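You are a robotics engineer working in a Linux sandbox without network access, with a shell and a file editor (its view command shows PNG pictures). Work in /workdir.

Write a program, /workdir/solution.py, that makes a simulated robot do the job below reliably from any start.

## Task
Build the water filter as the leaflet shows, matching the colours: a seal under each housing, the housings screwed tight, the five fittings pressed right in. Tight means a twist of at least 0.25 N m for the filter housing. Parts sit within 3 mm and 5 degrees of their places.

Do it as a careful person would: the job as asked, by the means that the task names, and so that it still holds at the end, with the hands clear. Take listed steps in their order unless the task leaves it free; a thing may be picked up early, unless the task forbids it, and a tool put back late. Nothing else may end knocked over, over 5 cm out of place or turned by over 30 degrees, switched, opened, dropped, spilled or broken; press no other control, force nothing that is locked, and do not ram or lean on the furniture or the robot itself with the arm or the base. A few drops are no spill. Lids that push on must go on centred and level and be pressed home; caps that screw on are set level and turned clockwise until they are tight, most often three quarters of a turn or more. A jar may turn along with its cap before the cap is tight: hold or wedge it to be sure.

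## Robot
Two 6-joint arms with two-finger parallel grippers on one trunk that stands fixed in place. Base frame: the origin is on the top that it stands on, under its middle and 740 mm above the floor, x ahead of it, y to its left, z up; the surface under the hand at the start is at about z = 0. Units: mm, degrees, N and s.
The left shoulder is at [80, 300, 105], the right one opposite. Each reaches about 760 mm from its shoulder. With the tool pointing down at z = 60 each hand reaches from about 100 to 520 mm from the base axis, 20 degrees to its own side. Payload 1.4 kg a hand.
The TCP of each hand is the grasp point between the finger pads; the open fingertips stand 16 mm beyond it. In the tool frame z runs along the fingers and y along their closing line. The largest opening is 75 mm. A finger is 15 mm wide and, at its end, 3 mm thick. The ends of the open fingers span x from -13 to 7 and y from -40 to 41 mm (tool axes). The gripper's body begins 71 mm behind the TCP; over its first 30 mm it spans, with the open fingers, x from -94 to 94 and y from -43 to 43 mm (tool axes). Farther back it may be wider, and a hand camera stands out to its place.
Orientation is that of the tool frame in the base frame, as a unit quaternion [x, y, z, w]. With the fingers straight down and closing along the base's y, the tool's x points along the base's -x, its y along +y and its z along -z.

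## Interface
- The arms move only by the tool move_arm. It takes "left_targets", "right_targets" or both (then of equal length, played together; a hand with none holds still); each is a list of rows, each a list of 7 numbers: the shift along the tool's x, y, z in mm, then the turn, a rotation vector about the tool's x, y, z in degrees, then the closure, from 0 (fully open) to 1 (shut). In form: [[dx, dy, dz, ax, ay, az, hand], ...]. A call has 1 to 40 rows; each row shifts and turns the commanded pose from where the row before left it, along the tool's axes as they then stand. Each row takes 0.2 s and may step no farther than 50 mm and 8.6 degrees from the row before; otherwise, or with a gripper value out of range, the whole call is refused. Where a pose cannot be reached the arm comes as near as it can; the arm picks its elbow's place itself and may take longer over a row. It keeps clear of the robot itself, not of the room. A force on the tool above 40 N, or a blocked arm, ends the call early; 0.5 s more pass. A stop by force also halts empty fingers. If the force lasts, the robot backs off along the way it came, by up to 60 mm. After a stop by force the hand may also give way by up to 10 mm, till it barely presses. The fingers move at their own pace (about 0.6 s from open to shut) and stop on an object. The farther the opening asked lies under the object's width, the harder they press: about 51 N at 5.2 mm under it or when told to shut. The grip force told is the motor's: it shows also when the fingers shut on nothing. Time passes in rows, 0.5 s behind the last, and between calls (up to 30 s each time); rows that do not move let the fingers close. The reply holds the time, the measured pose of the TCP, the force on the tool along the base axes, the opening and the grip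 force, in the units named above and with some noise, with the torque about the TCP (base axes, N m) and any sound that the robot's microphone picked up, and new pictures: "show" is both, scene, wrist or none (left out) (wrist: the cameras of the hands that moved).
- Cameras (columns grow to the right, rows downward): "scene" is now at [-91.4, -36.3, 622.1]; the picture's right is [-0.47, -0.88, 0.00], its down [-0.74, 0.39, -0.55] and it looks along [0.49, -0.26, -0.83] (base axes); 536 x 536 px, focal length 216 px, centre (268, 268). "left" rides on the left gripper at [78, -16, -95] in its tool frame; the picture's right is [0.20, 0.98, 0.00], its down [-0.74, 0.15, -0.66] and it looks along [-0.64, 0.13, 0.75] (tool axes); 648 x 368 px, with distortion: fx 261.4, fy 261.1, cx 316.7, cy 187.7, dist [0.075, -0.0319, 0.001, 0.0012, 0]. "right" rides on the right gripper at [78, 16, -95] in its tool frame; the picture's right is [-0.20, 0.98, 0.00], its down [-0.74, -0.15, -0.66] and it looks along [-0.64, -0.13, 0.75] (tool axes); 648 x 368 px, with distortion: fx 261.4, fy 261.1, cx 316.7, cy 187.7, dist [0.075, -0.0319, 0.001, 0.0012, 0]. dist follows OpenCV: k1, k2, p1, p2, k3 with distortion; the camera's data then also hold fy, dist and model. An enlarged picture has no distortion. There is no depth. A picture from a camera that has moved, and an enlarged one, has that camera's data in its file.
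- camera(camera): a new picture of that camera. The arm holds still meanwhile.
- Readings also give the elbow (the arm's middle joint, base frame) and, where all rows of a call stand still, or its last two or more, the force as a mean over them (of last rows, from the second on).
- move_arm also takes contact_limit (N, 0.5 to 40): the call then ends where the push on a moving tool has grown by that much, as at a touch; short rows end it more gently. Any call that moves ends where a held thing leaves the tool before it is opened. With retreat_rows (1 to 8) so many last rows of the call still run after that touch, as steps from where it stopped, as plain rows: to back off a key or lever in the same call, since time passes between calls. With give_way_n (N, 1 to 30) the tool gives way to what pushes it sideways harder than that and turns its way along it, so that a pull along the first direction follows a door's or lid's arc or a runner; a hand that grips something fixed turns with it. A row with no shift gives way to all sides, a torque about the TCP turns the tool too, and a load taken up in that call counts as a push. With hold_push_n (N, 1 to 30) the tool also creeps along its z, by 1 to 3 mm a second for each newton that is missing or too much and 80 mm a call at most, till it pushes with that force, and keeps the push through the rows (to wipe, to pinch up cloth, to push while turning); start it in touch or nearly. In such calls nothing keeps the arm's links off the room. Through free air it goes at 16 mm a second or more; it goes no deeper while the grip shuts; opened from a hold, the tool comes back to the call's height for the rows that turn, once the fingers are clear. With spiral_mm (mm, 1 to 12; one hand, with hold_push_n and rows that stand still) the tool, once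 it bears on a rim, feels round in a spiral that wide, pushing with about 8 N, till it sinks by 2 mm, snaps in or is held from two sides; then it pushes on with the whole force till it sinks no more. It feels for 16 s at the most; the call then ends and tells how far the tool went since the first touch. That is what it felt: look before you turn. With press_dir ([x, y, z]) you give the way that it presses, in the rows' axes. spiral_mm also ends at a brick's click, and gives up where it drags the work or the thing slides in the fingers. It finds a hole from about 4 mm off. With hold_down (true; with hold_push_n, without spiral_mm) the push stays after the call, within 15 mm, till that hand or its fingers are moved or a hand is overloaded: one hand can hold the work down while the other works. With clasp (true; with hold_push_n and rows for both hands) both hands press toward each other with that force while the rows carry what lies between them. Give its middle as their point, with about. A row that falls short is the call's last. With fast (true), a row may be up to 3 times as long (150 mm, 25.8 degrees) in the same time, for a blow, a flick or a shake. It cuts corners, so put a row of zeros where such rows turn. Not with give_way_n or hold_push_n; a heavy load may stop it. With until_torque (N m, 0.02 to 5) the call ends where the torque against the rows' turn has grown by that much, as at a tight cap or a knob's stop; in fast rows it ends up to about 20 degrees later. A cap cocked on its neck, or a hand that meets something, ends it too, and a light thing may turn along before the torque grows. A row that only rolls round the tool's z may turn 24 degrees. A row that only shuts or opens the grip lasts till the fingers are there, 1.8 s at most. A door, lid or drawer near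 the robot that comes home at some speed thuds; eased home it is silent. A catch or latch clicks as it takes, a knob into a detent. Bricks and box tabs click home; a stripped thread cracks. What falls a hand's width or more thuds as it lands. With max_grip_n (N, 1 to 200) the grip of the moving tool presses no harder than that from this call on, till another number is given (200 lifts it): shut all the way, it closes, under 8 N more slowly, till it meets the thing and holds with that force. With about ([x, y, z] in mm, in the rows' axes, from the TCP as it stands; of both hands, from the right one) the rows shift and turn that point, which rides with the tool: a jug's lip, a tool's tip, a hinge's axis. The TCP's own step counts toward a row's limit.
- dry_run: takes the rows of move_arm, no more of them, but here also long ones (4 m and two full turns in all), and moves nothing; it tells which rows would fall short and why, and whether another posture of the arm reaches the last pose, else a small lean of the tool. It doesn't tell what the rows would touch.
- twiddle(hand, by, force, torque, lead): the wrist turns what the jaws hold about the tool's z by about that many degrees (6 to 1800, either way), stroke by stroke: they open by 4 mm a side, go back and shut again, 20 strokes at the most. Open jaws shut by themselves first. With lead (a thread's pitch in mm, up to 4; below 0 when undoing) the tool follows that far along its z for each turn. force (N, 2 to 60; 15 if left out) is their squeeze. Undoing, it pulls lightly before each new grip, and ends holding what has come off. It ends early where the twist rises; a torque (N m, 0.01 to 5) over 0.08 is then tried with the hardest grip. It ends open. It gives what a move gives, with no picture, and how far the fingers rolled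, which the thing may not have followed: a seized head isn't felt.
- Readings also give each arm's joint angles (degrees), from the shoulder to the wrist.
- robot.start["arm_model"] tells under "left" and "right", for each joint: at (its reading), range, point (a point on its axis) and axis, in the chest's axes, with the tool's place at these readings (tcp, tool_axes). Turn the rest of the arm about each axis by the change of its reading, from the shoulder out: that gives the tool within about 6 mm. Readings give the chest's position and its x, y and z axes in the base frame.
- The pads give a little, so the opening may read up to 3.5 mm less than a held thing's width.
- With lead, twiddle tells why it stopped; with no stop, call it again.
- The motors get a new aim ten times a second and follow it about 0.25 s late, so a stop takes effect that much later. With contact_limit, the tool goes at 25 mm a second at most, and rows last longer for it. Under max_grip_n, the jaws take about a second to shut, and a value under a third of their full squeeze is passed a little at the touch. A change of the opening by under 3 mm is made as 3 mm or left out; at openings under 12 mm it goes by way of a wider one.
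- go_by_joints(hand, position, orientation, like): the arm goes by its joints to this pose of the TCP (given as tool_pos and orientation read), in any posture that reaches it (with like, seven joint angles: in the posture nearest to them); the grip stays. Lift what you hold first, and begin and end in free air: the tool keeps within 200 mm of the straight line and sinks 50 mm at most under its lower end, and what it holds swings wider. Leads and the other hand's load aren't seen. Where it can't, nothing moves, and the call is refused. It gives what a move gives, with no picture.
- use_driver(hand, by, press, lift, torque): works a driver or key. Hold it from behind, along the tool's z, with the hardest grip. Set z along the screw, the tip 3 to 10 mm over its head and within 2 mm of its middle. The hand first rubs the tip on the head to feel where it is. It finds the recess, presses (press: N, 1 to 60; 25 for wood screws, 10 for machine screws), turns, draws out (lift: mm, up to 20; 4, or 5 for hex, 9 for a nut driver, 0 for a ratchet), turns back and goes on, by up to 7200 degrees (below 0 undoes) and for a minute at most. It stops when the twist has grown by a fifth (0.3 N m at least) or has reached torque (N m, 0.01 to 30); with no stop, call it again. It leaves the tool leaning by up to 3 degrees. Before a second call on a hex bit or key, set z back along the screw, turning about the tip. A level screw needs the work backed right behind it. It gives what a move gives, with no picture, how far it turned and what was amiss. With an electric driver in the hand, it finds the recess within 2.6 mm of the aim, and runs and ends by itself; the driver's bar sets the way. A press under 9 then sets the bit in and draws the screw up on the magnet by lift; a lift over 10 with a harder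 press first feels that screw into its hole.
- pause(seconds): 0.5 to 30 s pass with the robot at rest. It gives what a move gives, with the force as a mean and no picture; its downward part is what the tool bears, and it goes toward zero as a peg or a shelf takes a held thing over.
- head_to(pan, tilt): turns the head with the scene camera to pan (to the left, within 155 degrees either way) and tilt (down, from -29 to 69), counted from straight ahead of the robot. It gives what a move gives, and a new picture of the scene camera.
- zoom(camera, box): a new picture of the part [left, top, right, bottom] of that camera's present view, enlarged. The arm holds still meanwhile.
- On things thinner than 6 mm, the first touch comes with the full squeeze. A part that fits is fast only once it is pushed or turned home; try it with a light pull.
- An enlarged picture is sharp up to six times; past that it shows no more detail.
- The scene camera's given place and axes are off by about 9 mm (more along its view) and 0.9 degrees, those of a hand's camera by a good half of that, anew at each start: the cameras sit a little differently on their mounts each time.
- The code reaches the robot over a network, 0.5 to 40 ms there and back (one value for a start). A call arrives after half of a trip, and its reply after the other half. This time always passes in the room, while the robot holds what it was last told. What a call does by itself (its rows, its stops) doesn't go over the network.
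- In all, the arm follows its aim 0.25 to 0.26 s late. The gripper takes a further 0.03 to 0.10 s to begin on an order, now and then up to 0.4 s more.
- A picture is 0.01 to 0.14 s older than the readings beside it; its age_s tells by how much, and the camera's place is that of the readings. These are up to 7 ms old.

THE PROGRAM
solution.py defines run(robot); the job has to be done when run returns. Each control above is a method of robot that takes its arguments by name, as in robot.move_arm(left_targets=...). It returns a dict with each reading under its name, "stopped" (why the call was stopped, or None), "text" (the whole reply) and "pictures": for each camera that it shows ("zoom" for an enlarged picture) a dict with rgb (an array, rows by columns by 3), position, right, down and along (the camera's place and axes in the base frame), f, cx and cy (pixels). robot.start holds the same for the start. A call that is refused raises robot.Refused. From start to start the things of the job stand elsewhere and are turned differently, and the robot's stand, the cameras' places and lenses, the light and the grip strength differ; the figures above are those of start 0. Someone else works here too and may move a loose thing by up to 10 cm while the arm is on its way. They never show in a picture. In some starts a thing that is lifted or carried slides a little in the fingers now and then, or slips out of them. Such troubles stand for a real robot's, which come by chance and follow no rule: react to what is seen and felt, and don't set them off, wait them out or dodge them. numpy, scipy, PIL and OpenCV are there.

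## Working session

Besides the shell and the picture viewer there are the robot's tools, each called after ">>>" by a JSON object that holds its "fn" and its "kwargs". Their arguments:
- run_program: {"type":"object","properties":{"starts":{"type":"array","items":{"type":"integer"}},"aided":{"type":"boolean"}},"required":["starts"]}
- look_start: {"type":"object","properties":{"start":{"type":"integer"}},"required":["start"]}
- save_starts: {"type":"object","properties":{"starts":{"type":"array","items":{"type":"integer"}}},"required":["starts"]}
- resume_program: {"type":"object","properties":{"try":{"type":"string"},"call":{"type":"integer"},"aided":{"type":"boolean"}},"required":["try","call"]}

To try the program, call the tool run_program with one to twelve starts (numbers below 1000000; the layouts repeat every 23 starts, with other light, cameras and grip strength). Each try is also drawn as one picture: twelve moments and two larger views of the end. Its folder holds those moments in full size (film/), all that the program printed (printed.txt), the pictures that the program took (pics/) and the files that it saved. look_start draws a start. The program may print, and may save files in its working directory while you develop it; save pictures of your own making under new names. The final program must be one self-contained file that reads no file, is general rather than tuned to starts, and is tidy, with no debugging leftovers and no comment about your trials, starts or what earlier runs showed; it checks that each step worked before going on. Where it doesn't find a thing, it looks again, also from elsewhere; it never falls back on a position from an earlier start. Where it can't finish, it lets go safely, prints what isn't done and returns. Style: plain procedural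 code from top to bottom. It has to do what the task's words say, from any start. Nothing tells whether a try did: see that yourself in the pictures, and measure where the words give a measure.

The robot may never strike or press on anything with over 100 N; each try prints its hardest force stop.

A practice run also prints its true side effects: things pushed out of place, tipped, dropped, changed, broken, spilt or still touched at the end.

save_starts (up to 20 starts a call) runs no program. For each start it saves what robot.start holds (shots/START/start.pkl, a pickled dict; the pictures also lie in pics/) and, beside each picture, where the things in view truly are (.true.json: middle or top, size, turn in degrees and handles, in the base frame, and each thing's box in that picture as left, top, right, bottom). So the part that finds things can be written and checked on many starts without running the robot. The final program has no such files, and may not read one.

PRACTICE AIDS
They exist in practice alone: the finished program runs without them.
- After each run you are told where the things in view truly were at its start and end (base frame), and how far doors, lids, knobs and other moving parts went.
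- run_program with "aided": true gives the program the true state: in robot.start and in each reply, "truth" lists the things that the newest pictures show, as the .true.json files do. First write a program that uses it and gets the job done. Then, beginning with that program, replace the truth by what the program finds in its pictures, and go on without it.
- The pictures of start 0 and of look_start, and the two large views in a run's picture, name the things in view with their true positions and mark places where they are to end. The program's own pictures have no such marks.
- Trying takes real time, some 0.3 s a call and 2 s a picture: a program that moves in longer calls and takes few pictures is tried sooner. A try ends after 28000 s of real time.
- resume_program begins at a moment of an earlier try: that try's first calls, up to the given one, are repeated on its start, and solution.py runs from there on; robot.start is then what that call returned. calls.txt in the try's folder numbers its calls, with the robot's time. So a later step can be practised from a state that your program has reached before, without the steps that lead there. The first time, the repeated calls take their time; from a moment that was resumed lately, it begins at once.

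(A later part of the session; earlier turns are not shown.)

>>> {"fn": "run_program", "kwargs": {"starts": [0,17,13]}}

```text
start 0: the program ran to its end; ended at 580 s after 262 calls; force stops 0; side effects: wf spout is still touched; picture: runs/036_start0/film.png
truly, at the start (base frame, mm): filter base middle [293.0, -329.0, 27.0], turned -89.0 degrees; seal ring middle [426.0, -228.0, 19.0], turned 90.0 degrees; sediment cartridge middle [390.0, -115.0, 48.0], turned 70.0 degrees; seal ring middle [426.0, -315.0, 19.0], turned 90.0 degrees; carbon cartridge middle [463.0, -138.0, 48.0], turned -157.0 degrees; seal ring middle [426.0, -402.0, 19.0], turned 90.0 degrees; resin cartridge middle [214.0, -130.0, 48.0], turned -51.0 degrees; filter housing middle [68.0, -138.0, 28.0], turned -34.0 degrees; filter housing middle [285.0, -32.0, 28.0], turned 89.0 degrees; filter housing middle [495.0, -49.0, 53.0], turned 114.0 degrees; inlet elbow middle [468.0, -449.0, 8.0], turned 57.0 degrees; pressure gauge middle [588.0, -579.0, 19.0], turned -166.0 degrees; drain bung middle [501.0, -388.0, 11.0], turned 149.0 degrees; tap knob middle [164.0, -310.0, 15.0], turned 177.0 degrees; swan spout middle [258.0, -560.0, 75.0], turned -90.0 degrees; jet manifold middle [430.0, 300.0, 13.0], turned -90.0 degrees
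truly, at the end (base frame, mm): filter base middle [268.0, -314.0, 27.0], turned -84.0 degrees; seal ring middle [426.0, -228.0, 19.0], turned 90.0 degrees; sediment cartridge middle [390.0, -115.0, 48.0], turned 70.0 degrees; seal ring middle [426.0, -315.0, 19.0], turned 90.0 degrees; carbon cartridge middle [463.0, -138.0, 48.0], turned -157.0 degrees; seal ring middle [426.0, -402.0, 19.0], turned 90.0 degrees; resin cartridge middle [214.0, -130.0, 48.0], turned -51.0 degrees; filter housing middle [71.0, -133.0, 28.0], turned 54.0 degrees; filter housing middle [285.0, -32.0, 28.0], turned 89.0 degrees; filter housing middle [495.0, -49.0, 53.0], turned 114.0 degrees; inlet elbow middle [192.0, 189.0, 8.0], turned -27.0 degrees; pressure gauge middle [216.0, -266.0, 52.0], turned -79.0 degrees; drain bung middle [222.0, -319.0, 51.0], turned 144.0 degrees; tap knob middle [164.0, -310.0, 15.0], turned 177.0 degrees; swan spout middle [201.0, -424.0, 157.0], turned -91.0 degrees; fittings block middle [373.0, -530.0, 12.0], turned -90.0 degrees
the right arm was out of reach
the right arm was out of reach
the right arm was out of reach
the elbow has to be brought in anew
the base is not to be seen
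the elbow has to be brought in anew
Not done: elbow
CRASH Traceback (most recent call last): | File "solution.py", line 2038, in quietly | job() | File "solution.py", line 2052, in <lambda> | quietly(lambda: real_run(robot)) | File "solution.py", line 1996, in run | attempt(lay_down, holder(), now.seats[0]) | IndexError: list index out of range
 calls 262 cpu 129

start 17: the program ran to its end; ended at 13 s after 14 calls; force stops 0; side effects: none; picture: runs/036_start17/film.png
truly, at the start (base frame, mm): filter base middle [251.0, -321.0, 27.0], turned -90.0 degrees; seal ring middle [406.0, -244.0, 19.0], turned 90.0 degrees; sediment cartridge middle [309.0, -139.0, 48.0], turned 54.0 degrees; seal ring middle [406.0, -331.0, 19.0], turned 90.0 degrees; carbon cartridge middle [243.0, -85.0, 48.0], turned -174.0 degrees; seal ring middle [405.0, -418.0, 19.0], turned 90.0 degrees; resin cartridge middle [486.0, -28.0, 48.0], turned 80.0 degrees; filter housing middle [120.0, -129.0, 28.0], turned 21.0 degrees; filter housing middle [325.0, -24.0, 53.0], turned 93.0 degrees; filter housing middle [406.0, -29.0, 53.0], turned 80.0 degrees; inlet elbow middle [435.0, -609.0, 8.0], turned -5.0 degrees; pressure gauge middle [58.0, -428.0, 19.0], turned 107.0 degrees; drain bung middle [506.0, -437.0, 11.0], turned -103.0 degrees; tap knob middle [516.0, -576.0, 15.0], turned -139.0 degrees; swan spout middle [247.0, -561.0, 75.0], turned -91.0 degrees; seal board middle [406.0, -331.0, 9.0], turned -90.0 degrees
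truly, at the end (base frame, mm): filter base middle [251.0, -321.0, 27.0], turned -90.0 degrees; seal ring middle [406.0, -244.0, 19.0], turned 90.0 degrees; sediment cartridge middle [309.0, -139.0, 48.0], turned 54.0 degrees; seal ring middle [406.0, -331.0, 19.0], turned 90.0 degrees; carbon cartridge middle [243.0, -85.0, 48.0], turned -174.0 degrees; seal ring middle [405.0, -418.0, 19.0], turned 90.0 degrees; resin cartridge middle [486.0, -28.0, 48.0], turned 80.0 degrees; filter housing middle [120.0, -129.0, 28.0], turned 21.0 degrees; filter housing middle [325.0, -24.0, 53.0], turned 93.0 degrees; filter housing middle [406.0, -29.0, 53.0], turned 80.0 degrees; inlet elbow middle [435.0, -609.0, 8.0], turned -5.0 degrees; drain bung middle [506.0, -437.0, 11.0], turned -103.0 degrees; tap knob middle [516.0, -576.0, 15.0], turned -139.0 degrees; swan spout middle [247.0, -561.0, 75.0], turned -91.0 degrees
 calls 14 cpu 16

start 13: the program ran to its end; ended at 1606 s after 687 calls; force stops 0; side effects: none; picture: runs/036_start13/film.png
truly, at the start (base frame, mm): filter base middle [215.0, -94.0, 27.0], turned 178.0 degrees; seal ring middle [436.0, -13.0, 19.0], turned 91.0 degrees; sediment cartridge middle [398.0, 71.0, 48.0], turned -138.0 degrees; seal ring middle [438.0, -100.0, 19.0], turned 91.0 degrees; carbon cartridge middle [494.0, 102.0, 48.0], turned -139.0 degrees; seal ring middle [440.0, -187.0, 19.0], turned 91.0 degrees; resin cartridge middle [324.0, 68.0, 48.0], turned 56.0 degrees; filter housing middle [119.0, 154.0, 28.0], turned -145.0 degrees; filter housing middle [239.0, 65.0, 53.0], turned 121.0 degrees; filter housing middle [501.0, 190.0, 28.0], turned 22.0 degrees; inlet elbow middle [322.0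, -409.0, 8.0], turned 10.0 degrees; pressure gauge middle [173.0, -274.0, 19.0], turned -111.0 degrees; drain bung middle [390.0, -404.0, 11.0], turned 36.0 degrees; tap knob middle [463.0, -425.0, 15.0], turned -38.0 degrees; swan spout middle [286.0, -355.0, 75.0], turned -84.0 degrees; pilot nozzle middle [398.0, 300.0, 38.0], turned 90.0 degrees
truly, at the end (base frame, mm): filter base middle [232.0, -68.0, 27.0], turned -180.0 degrees; seal ring middle [436.0, -13.0, 19.0], turned 91.0 degrees; sediment cartridge middle [398.0, 71.0, 48.0], turned -138.0 degrees; seal ring middle [438.0, -100.0, 19.0], turned 91.0 degrees; carbon cartridge middle [494.0, 102.0, 48.0], turned -139.0 degrees; seal ring middle [440.0, -187.0, 19.0], turned 91.0 degrees; resin cartridge middle [324.0, 68.0, 48.0], turned 56.0 degrees; filter housing middle [119.0, 154.0, 28.0], turned -145.0 degrees; filter housing middle [239.0, 65.0, 53.0], turned 122.0 degrees; filter housing middle [501.0, 190.0, 28.0], turned 22.0 degrees; inlet elbow middle [341.0, -200.0, 8.0], turned -88.0 degrees; pressure gauge middle [199.0, 233.0, 19.0], turned 62.0 degrees; drain bung middle [232.0, -22.0, 50.0], turned -125.0 degrees; tap knob middle [178.0, -22.0, 52.0], turned 39.0 degrees; swan spout middle [160.0, 43.0, 34.0], turned -100.0 degrees
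the base is not to be seen
the gauge has to be brought in anew
the right hand did not get to its place
the base is not to be seen
the gauge has to be brought in anew
the base is not to be seen
Not done: gauge
 calls 687 cpu 300
```

```bash
cd /workdir; grep -v "^  found\|^  held" runs/036_start0/trace.txt | cut -c1-190
```

```text
calibrated right 28 8 8 [np.float64(11.264516221306124)]
calibrated left 45 8 8 [np.float64(20.893402784733702)]
== 45 prepared cpu 21 t 98
PLAN 46 bung 14.5 right [ 494.5 -390.7   10. ] relay  [-1.   0.   0.2] [21.7  0.   6.2] [  0   0 -28]
  seen 50 bung 0.85 0.96 [ 493.4 -391.1    8.8] [-1.2 -0.4 -1.1] [ 0.8 -0.5 -0. ]
PLAN 51 bung 14.4 right [ 493.4 -391.1    8.8] relay  [-1.   0.   0.2] [24.6  0.   8.2] [  0   0 -28]
  seen 53 bung 0.89 0.99 [ 493.7 -390.9    8.3] [ 0.4  0.1 -0.5] [ 0.9 -0.5 -0. ]
PLAN 54 bung 15.2 right [ 493.7 -390.9    8.3] relay  [-0.9  0.   0.3] [23.5  0.   3.9] [  0   0 -28]
  seen 56 bung 0.84 0.97 [ 493.8 -391.3    8.1] [ 0.1 -0.4 -0.2] [ 0.8 -0.5 -0. ]
  at 58 [-0.4  0.5 -0.9] [ 0.3 -0.2  0.8]
  grip 59 19.4 20.5 [-0.1  0.2 -0.2] [-0.3  1.   2.3]
  LAY 61 14.3 [ 130.  -491.3   10. ] [-1.  -0.3  0. ]
  seen 67 bung 0.68 0.91 [ 107.1 -499.6   10.8] [-7.5 -4.   0.8] [-1.  -0.3  0. ]
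PLAN 68 bung 11.1 right [ 107.1 -499.6   10.8]   [-0.9  0.  -0.5] [21.7  0.  25. ] [  0   0 -28]
  seen 72 bung 0.92 1.00 [ 113.3 -496.    12.2] [6.2 3.5 1.5] [-1.  -0.3  0. ]
  at 74 [-0.4 -0.3 -0.2] [-1.6  0.9  1.5]
  grip 75 19.4 20.5 [ 0.3 -0.1  0.4] [-1.4  1.2  1.1]
SEAT 77 bung 9.4 45
== 77 held bung cpu 33 t 167
  off 80 base 0.35 [ 0.6  0.2 -0.9] [ 0.5 -1.2 30.1] [-0.6  0.5] [-0.2  2.3  1.1]
  off 82 base 0.40 [ 0.6  0.3 -1.3] [ 0.4 -1.5 21.5] [0.2 1. ] [-0.2  0.9  1. ]
  BASE MOVED 86 0.56 [-4.4 -0.8 -3.9 -1.1  0.7  0.4]
  off 86 base 0.56 [ 0.6 -0.4 -3.1] [ 0.5 -0.7  4.7] [0.4 0.1] [-1.2  1.6 14.6]
  measured 90 0.86 base 0.52 [-0.  -0.1  5.2  0.2  0.1 47.8]
== 90 mounted bung cpu 37 t 197
PRESS 90 1.5 right [ 0.2  0.  -1. ] [-4.3  0.  30.6]
  push 98 16 False [-0.8  1.7 -1.5] [ 1.2  1.3 19.4]
  push 99 21 False [-0.8  0.6 -1. ] [-0.8 -2.7 20.8]
  push 100 25 False [-1.5 -0.5  2.6] [-0.2  0.1 25. ]
  push 101 29 False [-1.6 -0.3  2.1] [ 2.6  1.2 20.5]
  push 102 32 False [-1.8 -0.8  2.8] [ 3.5  0.  24.4]
  push 103 35 False [-2.  -0.9  2.9] [ 2.4  1.8 26.7]
  measured 107 0.39 base 0.33 [ 0.   0.  10.8 -0.2  0.2 46. ]
  measured 109 0.28 base 0.33 [ 0.  -0.  -0.1 -0.   0.1 48.1]
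  BASE MOVED 111 0.50 [ 4.2  0.8  0.8 -0.1 -0.2 -0.3]
  measured 111 0.80 base 0.50 [-0.   0.  -1.   0.2 -0.1 45.3]
== 111 done bung cpu 41 t 238
PLAN 112 gauge 9.6 right [ 579.2 -581.9   18.4]   [-0.6  0.  -0.8] [20.6  0.  35.5] [  0   0 -33]
  seen 115 gauge 0.61 0.78 [ 579.7 -583.7   14.7] [ 0.5 -1.7 -3.7] [0. 0. 1.]
  at 118 [1.4 0.1 0.3] [-1.4  1.2  0. ]
  grip 119 32.6 34 [1.  0.5 0.5] [-3.4  0.8 -0.3]
SEAT 121 gauge 2.7 150
== 121 held gauge cpu 43 t 258
  off 123 base 0.45 [0.9 0.8 0.6] [-0.8  0.3 25.6] [-0.4 -0.2] [ 0.9 -2.1  0.4]
  off 125 base 0.47 [1.1 0.5 0.4] [-0.1  2.3 19.9] [ 0.3 -0.7] [-0.3 -1.   0.3]
  off 130 base 0.48 [-0.1 -1.5 -0.3] [2.2 3.5 5.2] [-0.4 -0.2] [-0.4 -0.8 12.9]
  push 131 16 False [-4.2  1.4  0.3] [ 1.7  2.  17.4]
  push 132 21 False [-3.3  2.1  0.8] [ 0.5  2.9 20.9]
  push 133 25 False [-1.9  3.8  2.3] [ 1.1  1.6 23. ]
  push 134 29 True [-0.5  3.2  3.3] [ 2.4  4.1 19.3]
  measured 138 0.43 base 0.43 [ -0.3   0.    0.7   1.1  -0.  135.8]
== 138 mounted gauge cpu 51 t 297
== 138 done gauge cpu 51 t 297
PLAN 139 elbow 26.0 right [ 456.9 -456.7    8.9] relay odd [-0.6  0.8  0.1] [  6.2 -20.6  12. ] [  0   0 -40]
  seen 144 elbow 0.71 0.96 [ 456.2 -456.8    9.1] [-0.7 -0.1  0.2] [ 0.8 -0.5 -0. ]
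  at 147 [-0.5  0.9 -2. ] [0.9 1.  0.5]
  grip 148 44.7 45.079688788288166 [-0.6  1.1 -0.8] [ 2.6 -0.1  2.7]
  LAY 150 17.9 [ 125.1 -523.     8.9] [0.2 1.  0. ]
  seen 156 elbow 0.85 0.97 [ 134.7 -499.5   10.1] [4.6 3.6 1.2] [ 0.2  1.  -0. ]
PLAN 157 elbow 14.5 right [ 134.7 -499.5   10.1]   [ 0.7  0.  -0.7] [-21.9   7.6  34.4] [  0   0 -28]
  seen 160 elbow 0.72 0.88 [ 130.7 -502.1   11.5] [-4.  -2.6  1.4] [0.3 1.  0. ]
  at 162 [ 1.2  0.4 -2.3] [2.4 6.  6.1]
  grip 163 31.9 33 [-0.5 -0.3 -1.2] [1.7 3.  5. ]
SEAT 165 elbow 9.5 255
== 165 held elbow cpu 66 t 366
  off 168 base 0.46 [ 0.7  1.9 -0.2] [ 1.1 -1.6 26.4] [-0.4  0.3] [ 0.8 -0.5  0.8]
  off 170 base 0.39 [ 1.2  0.5 -2.1] [ 0.3  2.2 21.7] [0.3 0.7] [-2.5  0.4  0.4]
STOP 175  136.9, -96.6]
right_elbow: [35.0, -404.8, 336.1]
right hand out of reach, approached as far as the arm can: row 13 (row 13: the arm would meet the robot's body; short by 4.0 mm and 1.0 degrees)
right joints allow a turn about the tool's z of: [90.0, [-5.5  0.9 13.1] [ 0.8  1.2  2.5 -0.6  9.6  1.5]
Setback: the right arm was out of reach
   at 175 ['insert', 'drive', 'send']
STOP 177 9, 136.9, -96.6]
right_elbow: [35.0, -404.8, 336.1]
right hand out of reach, approached as far as the arm can: row 2 (row 2: the arm would meet the robot's body; short by 3.0 mm and 0.0 degrees)
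right joints allow a turn about the tool's z of: [90.0, [-5.8  1.  10.9] [ 1.1 -3.2 -4.2  7.2  0.3  0.7]
Setback: the right arm was out of reach
   at 177 ['mount', 'bring', 'drive', 'send']
SEAT 180 elbow 10.1 255
== 180 held elbow cpu 70 t 403
  BASE MOVED 182 0.69 [-17.2 -25.5  -2.2  -1.1   1.1   4.8]
  off 182 base 0.69 [ 0.7 -0.6  0.7] [ 33.5 -12.   27.2] [-0.1 -0.3] [0.  1.6 0.8]
  off 184 base 0.42 [ 0.8 -0.6 -1.7] [ 0.1 -0.  24.8] [-0.4 -0.1] [ 2.4 -0.6 -0.4]
STOP 187 0.0, 151.4, 65.4, 135.4, -76.0]
right_elbow: [68.0, -394.0, 342.9]
right hand out of reach, approached as far as the arm can: row 9 (row 9: the arm would meet the robot's body; short by 4.0 mm and 1.0 degrees)
right joints allow a turn about the tool [ 0.7 -0.6  2.5] [-0.4  2.2  4.3 -8.1  8.6 -0. ]
Setback: the right arm was out of reach
   at 187 ['insert', 'drive', 'send']
Setback: the elbow has to be brought in anew
   at 189 ['mount', 'bring']
  LAY 192 29.5 [166.5 189.4   8.9] [-0.3 -1.   0. ]
  seen 198 elbow 0.46 0.85 [173.5 186.2   8.9] [12.7 16.5 -0. ] [0.5 0.8 0. ]
PLAN 199 elbow 24.7 left [173.5 186.2   8.9] relay  [ 1.   0.  -0.2] [-30.5  -7.6  15.4] [  0   0 -28]
  seen 204 elbow 0.75 0.98 [160.  166.7   9. ] [-13.6 -19.5   0.1] [-0.2 -1.  -0. ]
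PLAN 205 elbow 22.7 left [160.  166.7   9. ]   [-0.9  0.  -0.5] [26.8 -7.6 28. ] [  0   0 -28]
  seen 207 elbow 1.03 1.00 [160.6 169.1  10.3] [0.6 2.4 1.3] [-0.3 -1.   0. ]
  at 209 [-0.9  0.7  0.1] [-0.5 -0.7  1.8]
  grip 210 32.1 33 [-0.6  0.8  0.2] [-0.2 -1.7  3.2]
SEAT 212 elbow 21.7 180
== 212 held elbow cpu 83 t 476
  off 214 base 0.37 [ 0.8 -2.   0.5] [-1.5  3.4 25.9] [ 0.3 -0.4] [-1.   3.9 -0.2]
Setback: the base is not to be seen
   at 216 ['insert', 'offset_from']
Setback: the elbow has to be brought in anew
   at 218 ['mount', 'bring']
SEAT 220 elbow 21.6 180
== 220 held elbow cpu 85 t 488
  off 222 base 0.38 [ 0.1 -7.3 -0.8] [ 0.9  6.6 29.6] [-0.3  0.1] [-1.6  1.5  1.1]
Setback: the base is not to be seen
   at 224 ['insert', 'offset_from']
Setback: the elbow has to be brought in anew
   at 226 ['mount', 'bring']
Setback: giving up on the elbow
   at 228 ['one', 'persist']
Not done: elbow
  LAY 228 26.7 [189.7 208.9   8.9] [-0.5 -0.9  0. ]
  seen 234 elbow 1.02 0.99 [182.  192.6  10.1] [1.9 1.8 1.2] [-0.5 -0.9  0. ]
== 234 done elbow cpu 89 t 511
PLAN 235 spout 6.0 right [ 278.  -558.5   34.1]   [-0.5  0.  -0.9] [46.   0.  82.7] [  0   0 -83]
  seen 239 spout 0.77 1.00 [ 285.2 -562.4   33.2] [ 7.3 -3.9 -0.9] [-0.1  0.   1. ]
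  at 241 [ 0.6  0.5 -1.2] [-0.2 -0.8  1.4]
  grip 242 8.2 9.4 [ 0.4  0.9 -1. ] [-0.9 -0.7  1.8]
SEAT 244 spout 1.9 0
== 244 held spout cpu 92 t 536
Setback: the base is not to be seen
   at 246 ['insert', 'offset_from']
Setback: the spout has to be brought in anew
   at 248 ['mount', 'bring']
SEAT 250 spout 1.9 0
== 250 held spout cpu 94 t 544
Setback: the base is not to be seen
   at 252 ['insert', 'offset_from']
Setback: the spout has to be brought in anew
   at 254 ['mount', 'bring']
Setback: there is no room to lay the spout down
   at 256 ['mount', 'bring', 'lay_down']
Setback: there is no room to lay the spout down
   at 257 ['mount', 'bring', 'lay_down']
Setback: giving up on the spout
   at 258 ['one', 'persist']
Not done: spout
Setback: there is no room to lay the spout down
   at 258 ['lay_down']
== 258 done spout cpu 109 t 551
Setback: there is no room to lay the spout down
   at 258 ['mount', 'bring', 'lay_down']
Setback: there is no room to lay the spout down
   at 259 ['mount', 'bring', 'lay_down']
Setback: there is no room to lay the spout down
   at 260 ['mount', 'bring', 'lay_down']
Setback: there is no room to lay the spout down
   at 261 ['mount', 'bring', 'lay_down']
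Setback: giving up on the knob
   at 262 ['one', 'persist']
Not done: knob
Setback: there is no room to lay the spout down
   at 262 ['lay_down']
== 262 done knob cpu 129 t 551
CRASH Traceback (most recent call last): | File "solution.py", line 2038, in quietly | job() | File "solution.py", line 2052, in <lambda> | quietly(lambda: real_run(robot)) | File "solution.
```

```bash
cd /workdir; grep -v "^  found\|^  held\|^   at\|^right\|^left" runs/036_start13/trace.txt | cut -c1-150 | awk '/^  push/{if(p++>1)next} !/^  push/{p=0} {print}' | head -230
```

```text
calibrated right 34 8 8 [np.float64(10.717456659894326)]
calibrated left 52 8 8 [np.float64(21.66718598817691)]
  search 52 right ['orange'] [402.5  35.6   8. ] 75 of 372
== 55 prepared cpu 22 t 126
PLAN 56 bung 26.7 right [ 396.  -402.4   10. ] relay  [1.  0.  0.2] [-24.6   0.    8.2] [  0   0 -28]
  seen 59 bung 0.58 0.99 [ 391.5 -408.6    9.7] [-4.5 -6.2 -0.3] [-0.8 -0.5  0.3]
PLAN 60 bung 22.1 right [ 391.5 -408.6    9.7] relay odd [ 1.  -0.1 -0.2] [-25.3   3.4  23.1] [  0   0 -40]
  seen 64 bung 0.81 0.93 [ 389.9 -409.1    9.8] [-1.6 -0.5  0.1] [-0.8 -0.6  0. ]
PLAN 65 bung 22.9 right [ 389.9 -409.1    9.8] relay odd [ 1.  -0.2 -0.1] [-13.7   4.1  14.5] [  0   0 -40]
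  seen 69 bung 0.75 0.98 [ 419.1 -418.5    9.9] [29.2 -9.4  0.1] [-1.  -0.2 -0. ]
PLAN 70 bung 24.3 right [ 419.1 -418.5    9.9] relay odd [ 1.   0.2 -0.2] [-13.5  -3.   16.7] [  0   0 -40]
  seen 74 bung 0.89 0.93 [ 419.7 -418.9   10.2] [ 0.6 -0.4  0.3] [-1.  -0.1  0. ]
  at 76 [0.4 0.2 0.4] [ 0.  -0.3  1.2]
  grip 77 20.8 19.865472104136614 [0.4 0.3 1.1] [-2.4  0.6  0.5]
  LAY 79 16.4 [262.2 190.1  10. ] [ 1.  -0.3  0. ]
  seen 85 bung 0.94 0.98 [275.9 185.3  11. ] [-1.7 -0.6  1. ] [ 1.  -0.2  0. ]
PLAN 86 bung 12.0 left [275.9 185.3  11. ]   [-0.9  0.  -0.3] [23.5  0.  18.6] [  0   0 -28]
  seen 91 bung 0.80 0.99 [266.5 188.   10.2] [-9.4  2.7 -0.8] [ 0.9 -0.3  0.3]
PLAN 92 bung 7.2 left [266.5 188.   10.2]   [-0.7  0.  -0.7] [17.7  0.  30.2] [  0   0 -28]
  seen 94 bung 1.01 1.00 [266.6 187.5   9.7] [ 0.1 -0.5 -0.5] [ 1.  -0.2 -0. ]
PLAN 95 bung 13.5 left [266.6 187.5   9.7]   [-0.9  0.  -0.3] [23.5  0.  21.1] [  0   0 -28]
  seen 97 bung 0.90 1.00 [267.4 188.7   9.7] [0.8 1.2 0. ] [ 1.  -0.2  0. ]
  at 100 [-0.5  0.5 -0.1] [0.7 0.6 1.9]
  grip 101 19.5 20.5 [-0.6 -0.3  0.3] [ 1.2 -0.2  2.1]
SEAT 103 bung 10.8 135
== 103 held bung cpu 57 t 245
  off 105 base 0.52 [ 0.7  1.4 -0.5] [ 0.6 -0.  25.7] [ 0.2 -0.7] [-0.4  2.2 -1.3]
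  off 107 base 0.67 [0.2 0.6 0.3] [ 1.3  0.4 21.5] [-0.3 -0.3] [-0.3 -0.4  1.6]
  off 112 base 0.38 [-0.8  1.1 -2.8] [ 0.7 -0.2  4.8] [-0.8 -0. ] [-0.8  4.  12.7]
  measured 116 0.80 base 0.80 [ -0.   -0.    4.8   0.1  -0.3 131.7]
== 116 mounted bung cpu 58 t 276
PRESS 116 1.2 right [-0.  0. -1.] [ 0.  0. 35.]
  push 124 16 True [-1.5  0.1  2.2] [-0.3 -0.4 17.3]
  measured 128 0.82 base 0.49 [ -0.    0.   -0.9  -0.1  -0.  129.7]
== 128 done bung cpu 60 t 306
PLAN 129 gauge 1.6 right [ 178.6 -273.2   18.1]   [-0.  0. -1.] [ 0.  0. 43.] [  0   0 -28]
  seen 133 gauge 0.68 0.80 [ 176.5 -275.4   17.5] [-2.1 -2.2 -0.6] [-0.  0.  1.]
  at 135 [ 0.1 -0.1  0.4] [0.  2.  1.8]
  grip 136 33.0 34 [ 0.5 -0.   0.5] [1.8 0.2 3.8]
SEAT 138 gauge 0.2 285
== 138 held gauge cpu 63 t 329
  off 141 base 0.41 [ 0.8 -0.7 -0.8] [-2.7  2.8 29.3] [ 0.2 -0.3] [ 0.4 -0.7  0.9]
  off 143 base 0.39 [ 1.4 -0.6 -1.2] [-1.2  1.  22.8] [-0.  -0.3] [-0.3  0.2  1.1]
Setback: the base is not to be seen
Setback: the gauge has to be brought in anew
SEAT 151 gauge 0.2 285
== 151 held gauge cpu 68 t 358
  travel 152 18.9 [3.7 4.9 1.2]
Setback: the right hand did not get to its place
  BASE MOVED 153 0.51 [-16.3 -22.3  -0.4  -0.6  -0.6   1.6]
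  LAY 155 8.2 [148.4  50.6   0. ] [0. 0. 1.]
  seen 161 gauge 0.81 0.84 [147.8  48.8  18.9] [-0.7 -1.8  0.4] [ 0. -0.  1.]
PLAN 162 gauge 1.2 left [147.8  48.8  18.9]   [-0.  0. -1.] [ 0.  0. 43.] [  0   0 -28]
  seen 166 gauge 0.72 0.80 [144.3  44.6  19.1] [-3.5 -4.1  0.2] [0. 0. 1.]
  at 168 [ 0.4 -0.2  1.1] [ 1.  -0.1  1. ]
  grip 169 32.5 34 [ 0.5 -0.2  1.1] [0.4 0.5 1.5]
SEAT 171 gauge 0.7 240
== 171 held gauge cpu 81 t 407
  off 173 base 0.38 [-1.8  2.7 -1.4] [ 1.2 -2.3 25.8] [ 0.3 -0.4] [ 3.  -2.5  0.7]
  off 175 base 0.39 [-1.5  3.  -1.3] [-0.3  0.3 19.4] [ 0.2 -0.4] [ 0.9 -3.3  0.4]
Setback: the base is not to be seen
Setback: the gauge has to be brought in anew
SEAT 183 gauge 0.7 225
== 183 held gauge cpu 84 t 432
Setback: the base is not to be seen
Setback: the gauge has to be brought in anew
Setback: giving up on the gauge
Not done: gauge
  LAY 189 8.2 [198.9 231.4   0. ] [0. 0. 1.]
  seen 195 gauge 0.92 0.86 [198.7 232.7  18.3] [-0.2  1.4 -0.2] [0. 0. 1.]
== 195 done gauge cpu 92 t 458
PLAN 196 elbow 63.7 right [ 320.5 -408.3    8.9] relay odd [-0.4 -0.8  0.5] [35.3 16.7  6.7] [  0   0 -40]
  seen 200 elbow 0.52 0.60 [ 316.2 -414.3    8.7] [-4.3 -6.  -0.2] [ 0.2 -1.  -0. ]
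PLAN 201 elbow 51.4 right [ 316.2 -414.3    8.7] relay odd [ 0.  -1.   0.3] [20.9 31.5  8.2] [  0   0 -40]
  seen 205 elbow 0.77 0.97 [ 315.6 -414.9    8.4] [-0.6 -0.6 -0.4] [ 0.2 -1.  -0. ]
PLAN 206 elbow 43.2 right [ 315.6 -414.9    8.4] relay odd [ 0.2 -1.   0.2] [18.8 30.4  9.2] [  0   0 -40]
  seen 210 elbow 0.76 0.96 [ 316.2 -414.7    8. ] [ 0.6  0.2 -0.3] [ 0.2 -1.  -0. ]
  at 212 [ 0.7 -0.8  0.4] [-0.6  0.1  1.3]
  grip 213 12.0 11.460570043209085 [ 1.2 -1.2  0.4] [-1.3 -0.5  1.9]
  LAY 215 46.5 [ 335.7 -178.     8.9] [ 0. -1.  0.]
  seen 221 elbow 0.80 0.97 [ 331.6 -197.6    8.2] [-4.2  0.9 -0.7] [ 0.2 -1.  -0. ]
PLAN 222 elbow 47.7 right [ 331.6 -197.6    8.2] relay  [ 0.9  0.  -0.3] [-29.1   7.6  23.1] [  0   0 -28]
  seen 226 elbow 0.66 0.89 [ 334.1 -197.8    7.6] [ 2.5 -0.2 -0.6] [ 0.2 -1.  -0. ]
  at 228 [-0.1 -0.1 -0.5] [0.1 0.2 1.8]
  grip 229 32.5 33 [-0.5  0.7  0.1] [ 0.6 -0.7  4. ]
  LAY 231 27.1 [ 341.3 -191.6    8.9] [-1. -0.  0.]
  seen 237 elbow 0.73 0.96 [ 319.8 -191.9    8.1] [-1.   0.4 -0.8] [-1.  0. -0.]
PLAN 238 elbow 27.8 right [ 319.8 -191.9    8.1] relay  [ 1.  0. -0.] [-31.    7.6  10. ] [  0   0 -28]
  seen 242 elbow 0.88 0.96 [ 321.  -191.4    7.5] [ 1.2  0.5 -0.5] [-1. -0.  0.]
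PLAN 243 elbow 42.4 right [ 321.  -191.4    7.5] relay  [1.  0.  0.2] [-30.5   7.6   7.1] [  0   0 -28]
  seen 245 elbow 0.88 0.95 [ 320.4 -191.4    7.4] [-0.6  0.  -0.1] [-1.  -0.1  0. ]
  at 248 [-0.5  0.5  0.2] [-0.3 -0.2  0.5]
  grip 249 32.2 33 [-0.9  0.6  0.3] [1.  0.  3.2]
  LAY 251 39.4 [ 276.4 -215.     8.9] [-1.   0.2  0. ]
  seen 257 elbow 0.97 0.97 [ 256.2 -213.3    8.3] [-0.1 -2.4 -0.6] [-1.   0.2 -0. ]
PLAN 258 elbow 34.1 left [ 256.2 -213.3    8.3] relay  [-0.9  0.  -0.3] [29.1 -7.6 23.1] [  0   0 -28]
  seen 263 elbow 0.96 0.95 [ 261.1 -212.     8.5] [4.9 1.3 0.2] [-1.   0.2  0. ]
  at 266 [-0.7 -0.4  3.5] [-0.6 -1.7  0.2]
  grip 267 32.5 33 [ 0.6 -0.7  3.4] [ 0.  -5.1 -0.2]
  LAY 269 26.6 [214.3 140.5   8.9] [1.  0.2 0. ]
  seen 276 elbow 0.93 0.95 [235.1 144.1   8.8] [ 0.8 -0.5 -0.1] [ 1.   0.2 -0. ]
PLAN 277 elbow 22.7 left [235.1 144.1   8.8]   [-0.9  0.  -0.5] [26.8 -7.6 28. ] [  0   0 -28]
  seen 281 elbow 1.04 0.96 [235.3 143.6   9. ] [ 0.2 -0.5  0.2] [ 1.   0.2 -0. ]
  at 283 [ 0.  -0.2  0.9] [ 0.6 -0.1  0.9]
  grip 284 32.5 33 [ 0.4 -0.7  1. ] [1.6 1.  1.8]
SEAT 286 elbow 22.7 255
== 286 held elbow cpu 139 t 665
Setback: the base is not to be seen
Setback: the elbow has to be brought in anew
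SEAT 292 elbow 24.2 255
== 292 held elbow cpu 141 t 676
Setback: the base is not to be seen
Setback: the elbow has to be brought in anew
  LAY 298 33.3 [ 358.  -174.7    8.9] [-1.  -0.1  0. ]
  seen 304 elbow 0.95 0.95 [ 339.1 -176.6    7.9] [ 1.4  0.9 -1. ] [-1.  -0.1 -0. ]
PLAN 305 elbow 30.6 left [ 339.1 -176.6    7.9]   [-0.9  0.  -0.5] [26.8 -7.6 28. ] [  0   0 -28]
  seen 309 elbow 0.95 0.95 [ 339.5 -176.4    7.1] [ 0.4  0.2 -0.8] [-1.  -0.1  0. ]
PLAN 310 elbow 35.4 right [ 339.5 -176.4    7.1] relay  [ 1.   0.  -0.2] [-30.5   7.6  17.9] [  0   0 -28]
  seen 315 elbow 0.81 0.94 [ 336.5 -180.8    7.2] [-3.  -4.4  0.1] [-1.  -0.1  0. ]
  at 317 [-0.1  0.5  0. ] [-0.4  0.3  1.9]
  grip 318 32.5 33 [-0.   0.5  0.4] [-1.2  0.1  3.1]
  LAY 320 26.8 [ 370.5 -199.     8.9] [-1. -0.  0.]
  seen 326 elbow 0.78 0.92 [ 349.5 -198.6    7.6] [-0.6  0.4 -1.3] [-1. -0.  0.]
PLAN 327 elbow 34.7 right [ 349.5 -198.6    7.6] relay  [ 1.  0. -0.] [-31.    7.6  10. ] [  0   0 -28]
  seen 331 elbow 0.90 0.98 [ 349.9 -198.5    7.2] [ 0.4  0.1 -0.4] [-1. -0.  0.]
PLAN 332 elbow 47.1 right [ 349.9 -198.5    7.2] relay  [ 0.9  0.  -0.3] [-29.1   7.6  23.1] [  0   0 -28]
  seen 334 elbow 0.88 0.96 [ 350.1 -198.9    6.8] [ 0.3 -0.4 -0.4] [-1. -0.  0.]
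PLAN 335 elbow 47.1 right [ 350.1 -198.9    6.8] relay  [ 1.  0. -0.] [-31.    7.6  12.5] [  0   0 -28]
  seen 337 elbow 0.98 0.97 [ 350.1 -198.4    6.9] [-0.   0.6  0.1] [-1. -0.  0.]
PLAN 338 elbow 31.7 right [ 350.1 -198.4    6.9] relay odd [ 1. -0.  0.] [-37.9   8.3  11.3] [  0   0 -40]
  seen 340 elbow 0.95 0.99 [ 349.2 -198.4    6.9] [-0.9 -0.1 -0. ] [-1. -0.  0.]
  at 342 [-0.1 -0.1  0.1] [0.4 0.3 2. ]
  grip 343 32.0 32.61432686657612 [ 0.2 -0.2  0.7] [ 0.2 -0.1  3.2]
  LAY 345 46.4 [ 362.3 -188.5    8.9] [-0.9 -0.4  0. ]
  seen 351 elbow 0.88 0.95 [ 342.8 -199.3    8. ] [-0.9 -2.2 -0.9] [-0.9 -0.4  0. ]
PLAN 352 elbow 27.4 right [ 342.8 -199.3    8. ] relay  [ 1.  0. -0.] [-31.    7.6  10. ] [  0   0 -28]
  seen 356 elbow 0.91 0.95 [ 343.8 -198.8    7.6] [ 1.   0.5 -0.4] [-0.9 -0.4  0. ]
PLAN 357 elbow 47.2 right [ 343.8 -198.8    7.6] relay  [ 1.   0.  -0.2] [-30.5   7.6  17.9] [  0   0 -28]
  seen 359 elbow 0.88 0.95 [ 344.1 -198.6    7.4] [ 0.3  0.2 -0.2] [-0.9 -0.4  0. ]
  at 361 [0.6 0.4 0.1] [0.  0.1 1.7]
  grip 362 32.2 33 [0.2 0.6 0.1] [ 0.1 -0.2  3.9]
  LAY 364 46.5 [ 180.6 -192.5    8.9] [ 0.6 -0.8  0. ]
  seen 370 elbow 0.81 0.87 [ 191.9 -211.2    8.9] [-0.3 -1.7 -0. ] [ 0.6 -0.8  0. ]
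PLAN 371 elbow 31.8 right [ 191.9 -211.2    8.9] relay  [-1.   0.  -0.2] [30.5 -7.6 17.9] [  0   0 -28]
  seen 375 elbow 0.87 0.98 [ 191.9 -211.4    8.2] [ 0.1 -0.2 -0.6] [ 0.6 -0.8  0. ]
  at 377 [-0.2 -0.5  0.5] [-0.4 -1.3  2. ]
  grip 378 32.2 33 [-0.2  0.4  0.5] [0.4 0.  1.8]
  LAY 380 44.2 [ 226.9 -228.4    8.9] [1.  0.1 0. ]
  seen 386 elbow 0.83 0.95 [ 246.2 -227.1    7.9] [-1.  -1.4 -1. ] [ 1.   0.1 -0. ]
Setback: the elbow cannot be brought to its place
PLAN 388 elbow 34.0 right [ 246.2 -227.1    7.9] relay  [-0.9  0.   0.3] [29.1 -7.6  1.9] [  0   0 -28]
  seen 391 elbow 0.75 0.97 [ 247.8 -226.5    7.2] [ 1.6  0.6 -0.7] [ 1.   0.2 -0. ]
  at 394 [ 0.2 -0.8 -1.1] [-0.6 -0.9  3.5]
  grip 395 32.5 33 [-0.2  1.6 -0.5] [ 1.1 -0.5  3.5]
  LAY 397 46.6 [108.6  51.6   8.9] [1. 0. 0.]
  BASE MOVED 399 0.52 [-1.4 -6.7  0.9 -0.3 -0.4  0.6]
  seen 403 elbow 0.77 0.96 [131.2  51.    9. ] [ 2.  -0.6  0.1] [ 1.   0.1 -0. ]
PLAN 404 elbow 32.2 right [131.2  51.    9. ] relay  [-0.9  0.   0.3] [29.1 -7.6  1.9] [  0   0 -28]
  seen 408 elbow 0.80 0.96 [130.7  50.8   9.2] [-0.5 -0.2  0.2] [ 1.  0. -0.]
  at 410 [-0.1  0.3 -1.9] [-0.7 -0.9  5.4]
  grip 411 32.2 33 [-0.3  1.6 -1.6] [-0.4 -1.5  2.9]
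  LAY 413 26.5 [228.2 147.5   8.9] [1.  0.1 0. ]
  seen 419 elbow 0.75 0.93 [249.7 147.6   8.4] [ 1.1 -2.  -0.5] [ 1.   0.2 -0. ]
PLAN 420 elbow 30.1 left [249.7 147.6   8.4] relay  [-1.  0.  0.] [31.  -7.6 10. ] [  0   0 -28]
  seen 423 elbow 0.80 0.91 [240.3 149.3   8.8] [-9.4  1.7  0.4] [ 1.   0.1 -0. ]
  at 425 [ 0.1 -0.5 -1.2] [-0.8  0.   1.4]
  grip 426 32.5 33 [ 0.3 -0.6 -1.1] [-1.3  1.4  2.9]
  LAY 428 25.1 [227.4 139.6   8.9] [1.  0.2 0. ]
  seen 434 elbow 0.89 0.96 [246.6 143.7   8.4] [-1.   0.4 -0.5] [ 1.   0.2 -0. ]
PLAN 435 elbow 32.9 left [246.6 143.7   8.4] relay  [-1.  0.  0.] [31.  -7.6 10. ] [  0   0 -28]
  seen 439 elbow 0.94 0.98 [247.3 143.3   8.6] [ 0.7 -0.4  0.2] [ 1.   0.2 -0. ]
  at 441 [-0.1  0.2  0.7] [1.2 0.7 2.1]
  grip 442 32.2 33 [ 0.1 -0.1  0.7] [-0.4  2.   3.3]
  LAY 444 29.8 [213.3 162.6   8.9] [1.  0.1 0. ]
  seen 450 elbow 0.86 0.95 [234.1 166.1   8.9] [ 0.4  1.4 -0. ] [ 1.   0.1 -0. ]
PLAN 451 elbow 28.8 left [234.1 166.1   8.9]   [-0.9  0.  -0.5] [26.8 -7.6 28. ] [  0   0 -28]
  seen 455 elbow 1.04 0.95 [234.2 166.5   9.4] [0.1 0.3 0.5] [ 1.   0.1 -0. ]
  at 457 [0.4 0.2 1.7] [1.2 0.4 0.7]
  grip 458 32.5 33 [ 0.5 -0.4  1.9] [-0.1  0.3  2.2]
SEAT 460 elbow 22.2 285
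== 460 held elbow cpu 208 t 1011
Setback: the base is not to be seen
Setback: the elbow has to be brought in anew
Setback: giving up on the elbow
Not done: elbow
  LAY 466 24.2 [ 367.4 -187.7    8.9] [-1. -0.  0.]
  seen 472 elbow 0.90 0.95 [ 347.6 -189.8    8.3] [ 0.7 -1.3 -0.6] [-1. -0.  0.]
== 472 done elbow cpu 213 t 1038
PLAN 473 spout 7.6 right [ 319.8 -349.4   34.5]   [-0.3  0.  -1. ] [23.8 -0.  91.9] [-26.3   0.   -9.5]
  seen 477 spout 0.53 1.00 [ 316.5 -356.9   34. ] [-3.2 -7.5 -0.5] [-0.1  0.   1. ]
  at 480 [-0.4 -0.4  0.4] [2.1 0.9 2.2]
  grip 481 8.8 9.4 [-0.1 -0.1 -0.7] [ 3.  -0.3  3.7]
SEAT 483 spout 4.3 90
== 483 held spout cpu 217 t 1065
  off 485 base 0.42 [ 0.6 -1.6  0.4] [-3.  -0.8 28.3] [1.1 1.3] [0.6 0.8 2.4]
  off 487 base 0.41 [ 1.1 -1.5  0.1] [-1.  -1.2 29. ] [-1.3 -0.6] [-0.5  0.9  5.7]
Setback: the base is not to be seen
Setback: the spout has to be brought in anew
SEAT 494 spout 4.6 90
== 494 held spout cpu 220 t 1087
  off 496 base 0.48 [ 1.3 -1.6 -0.1] [ 0.   0.  33.8] [-1.2 -0.3] [-1.4 -0.4  6.6]
  off 498 base 0.43 [ 0.8 -1.6 -0.4] [-0.9 -1.2 35.8] [ 0.8 -0.6] [-1.  -1.1 11.7]
  off 501 base 0.38 [-1.3 -5.2 -4.3] [-0.6 -1.6 34.2] [ 0.2 -2.2] [-3.2 -7.6 32. ]
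  MISS 501 next [-0.2  0.2  0. ]
  off 503 base 0.45 [ 0.3 -1.1  0. ] [-2.1 -2.7 37.2] [-1.5 -2.6] [-0.8 -6.1  9.7]
  off 506 base 0.38 [-1.3 -5.2 -3.9] [ 0.6 -2.2 35.2] [-0.9 -1.5] [-2.3 -8.1 34. ]
  MISS 506 next [-0.5  0.2  0. ]
  off 508 base 0.38 [ 0.7 -1.9 -0.8] [-1.9 -3.6 37.1] [-0.7 -2. ] [-0.9 -5.9 13.4]
  off 511 base 0.42 [-1.5 -4.7 -4.4] [-1.3 -4.1 35.2] [-0.6 -1.9] [-1.9 -7.7 34.7]
  MISS 511 next [-0.8  0.   0. ]
  off 513 base 0.44 [ 0.3 -1.6 -0.3] [-2.  -4.9 36.8] [-1.  -1.7] [-1.1 -6.7 11.6]
  off 516 base 0.37 [-1.5 -5.1 -3.2] [ 0.8 -4.2 32.7] [-0.4 -1.6] [-2.5 -9.5 31.7]
  MISS 516 next [-0.8  0.   0. ]
  off 518 base 0.36 [-0.4 -1.4 -0.2] [-2.3 -5.6 35.4] [ 0.3 -1.5] [-0.9 -4.9 10.3]
  off 521 base 0.48 [-1.5 -5.3 -3.9] [ 5.9  4.2 34.6] [-3.  -4.3] [-0.8 -8.1 29.5]
  MISS 521 next [-1.  0.  0.]
  off 523 base 0.43 [-0.1 -2.2 -0.5] [ 4.4  3.2 38.6] [-3.  -2.5] [ 0.  -2.7  8.2]
  off 526 base 0.43 [-3.3 -5.2 -3.7] [10.7  5.5 37.2] [-3.1 -3.6] [ 1.3 -6.8 34.3]
  MISS 526 next [-1.  0.  0.]
  off 528 base 0.39 [-0.7 -1.9 -1.1] [ 8.1  5.3 41.8] [-3.1 -4.5] [ 1.7 -4.5 10.8]
Setback: the base is not to be seen
Setback: the spout has to be brought in anew
  LAY 534 10.8 [99.  57.1  6.4] [ 0.3 -0.   1. ]
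  seen 540 spout 0.31 1.00 [109.9  53.8  26. ] [ 3.9 -2.4 -4.4] [ 0.2 -0.   1. ]
  search 555 right ['spout'] [145.6  60.1   8.1] 76 of 441
  search 557 right ['spout'] [ 376.  -237.5    8. ] 67 of 377
  search 559 left ['spout'] [389.8  72.6   8. ] 64 of 319
  search 562 right ['spout'] [ 295.4 -167.4    8.1] 73 of 433
  search 565 left ['spout'] [273.4  91.2   8.4] 73 of 371
  search 568 left ['spout'] [393.1 217.1   8. ] 57 of 310
```

```bash
cd /workdir; cat dev/fits.py; python dev/fits.py 036_start0 80 107 170 216 222 246
```

```text
# usage: fits.py RUN [from to] : the hand pictures with the fitted outlines
exec(open('/workdir/dev/M.py').read())
d=glob.glob(f'/workdir/runs/{sys.argv[1]}*')[0];log,notes=pickle.load(open(d+'/log.pkl','rb'))
sel=[int(a) for a in sys.argv[2:]];ims=[]
def rawpic(d,h,i):
    j=json.load(open(f'{d}/pics/{i:03d}_{h}.json'));return j
looks=[n for n in notes if n[0]=='look'];files=sorted(glob.glob(d+'/pics/*_right.png')+glob.glob(d+'/pics/*_left.png'),key=lambda f:int(f.split('/')[-1].split('_')[0]))[-len(looks):]
for n,fn in zip(looks,files):
    if (len(sel)==2 and not sel[0]<=n[2]<=sel[1]) or (len(sel) not in (0,2) and n[2] not in sel): continue
    h,i=n[1:3];p=picture(dict(n[8],rgb=cv2.imread(fn)[...,::-1].copy()))
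    p['screens'].append(screen(p,apply(inv(n[4]),hand_faces(n[5]))))
    im=show(p,1.25);txt=str(i)
    for f in notes:
        if f[0]=='fit' and f[1]==i: paint(im,p,SHAPES[f[2]],f[3],(0,255,0) if f[2]=='base' else (0,255,255));txt+=f' {f[2]} {f[4]:.2f}'
    cv2.putText(im,txt,(5,20),0,.6,(0,0,255),2);ims.append(im)
ims=ims[:12];k=2 if len(ims)<5 else 3;ims+=[ims[0]*0]*(-len(ims)%k)
im=np.vstack([np.hstack(ims[i:i+k]) for i in range(0,len(ims),k)])
cv2.imwrite('/tmp/a.png',cv2.resize(im,None,fx=1.4,fy=1.4) if k==2 else im)
```

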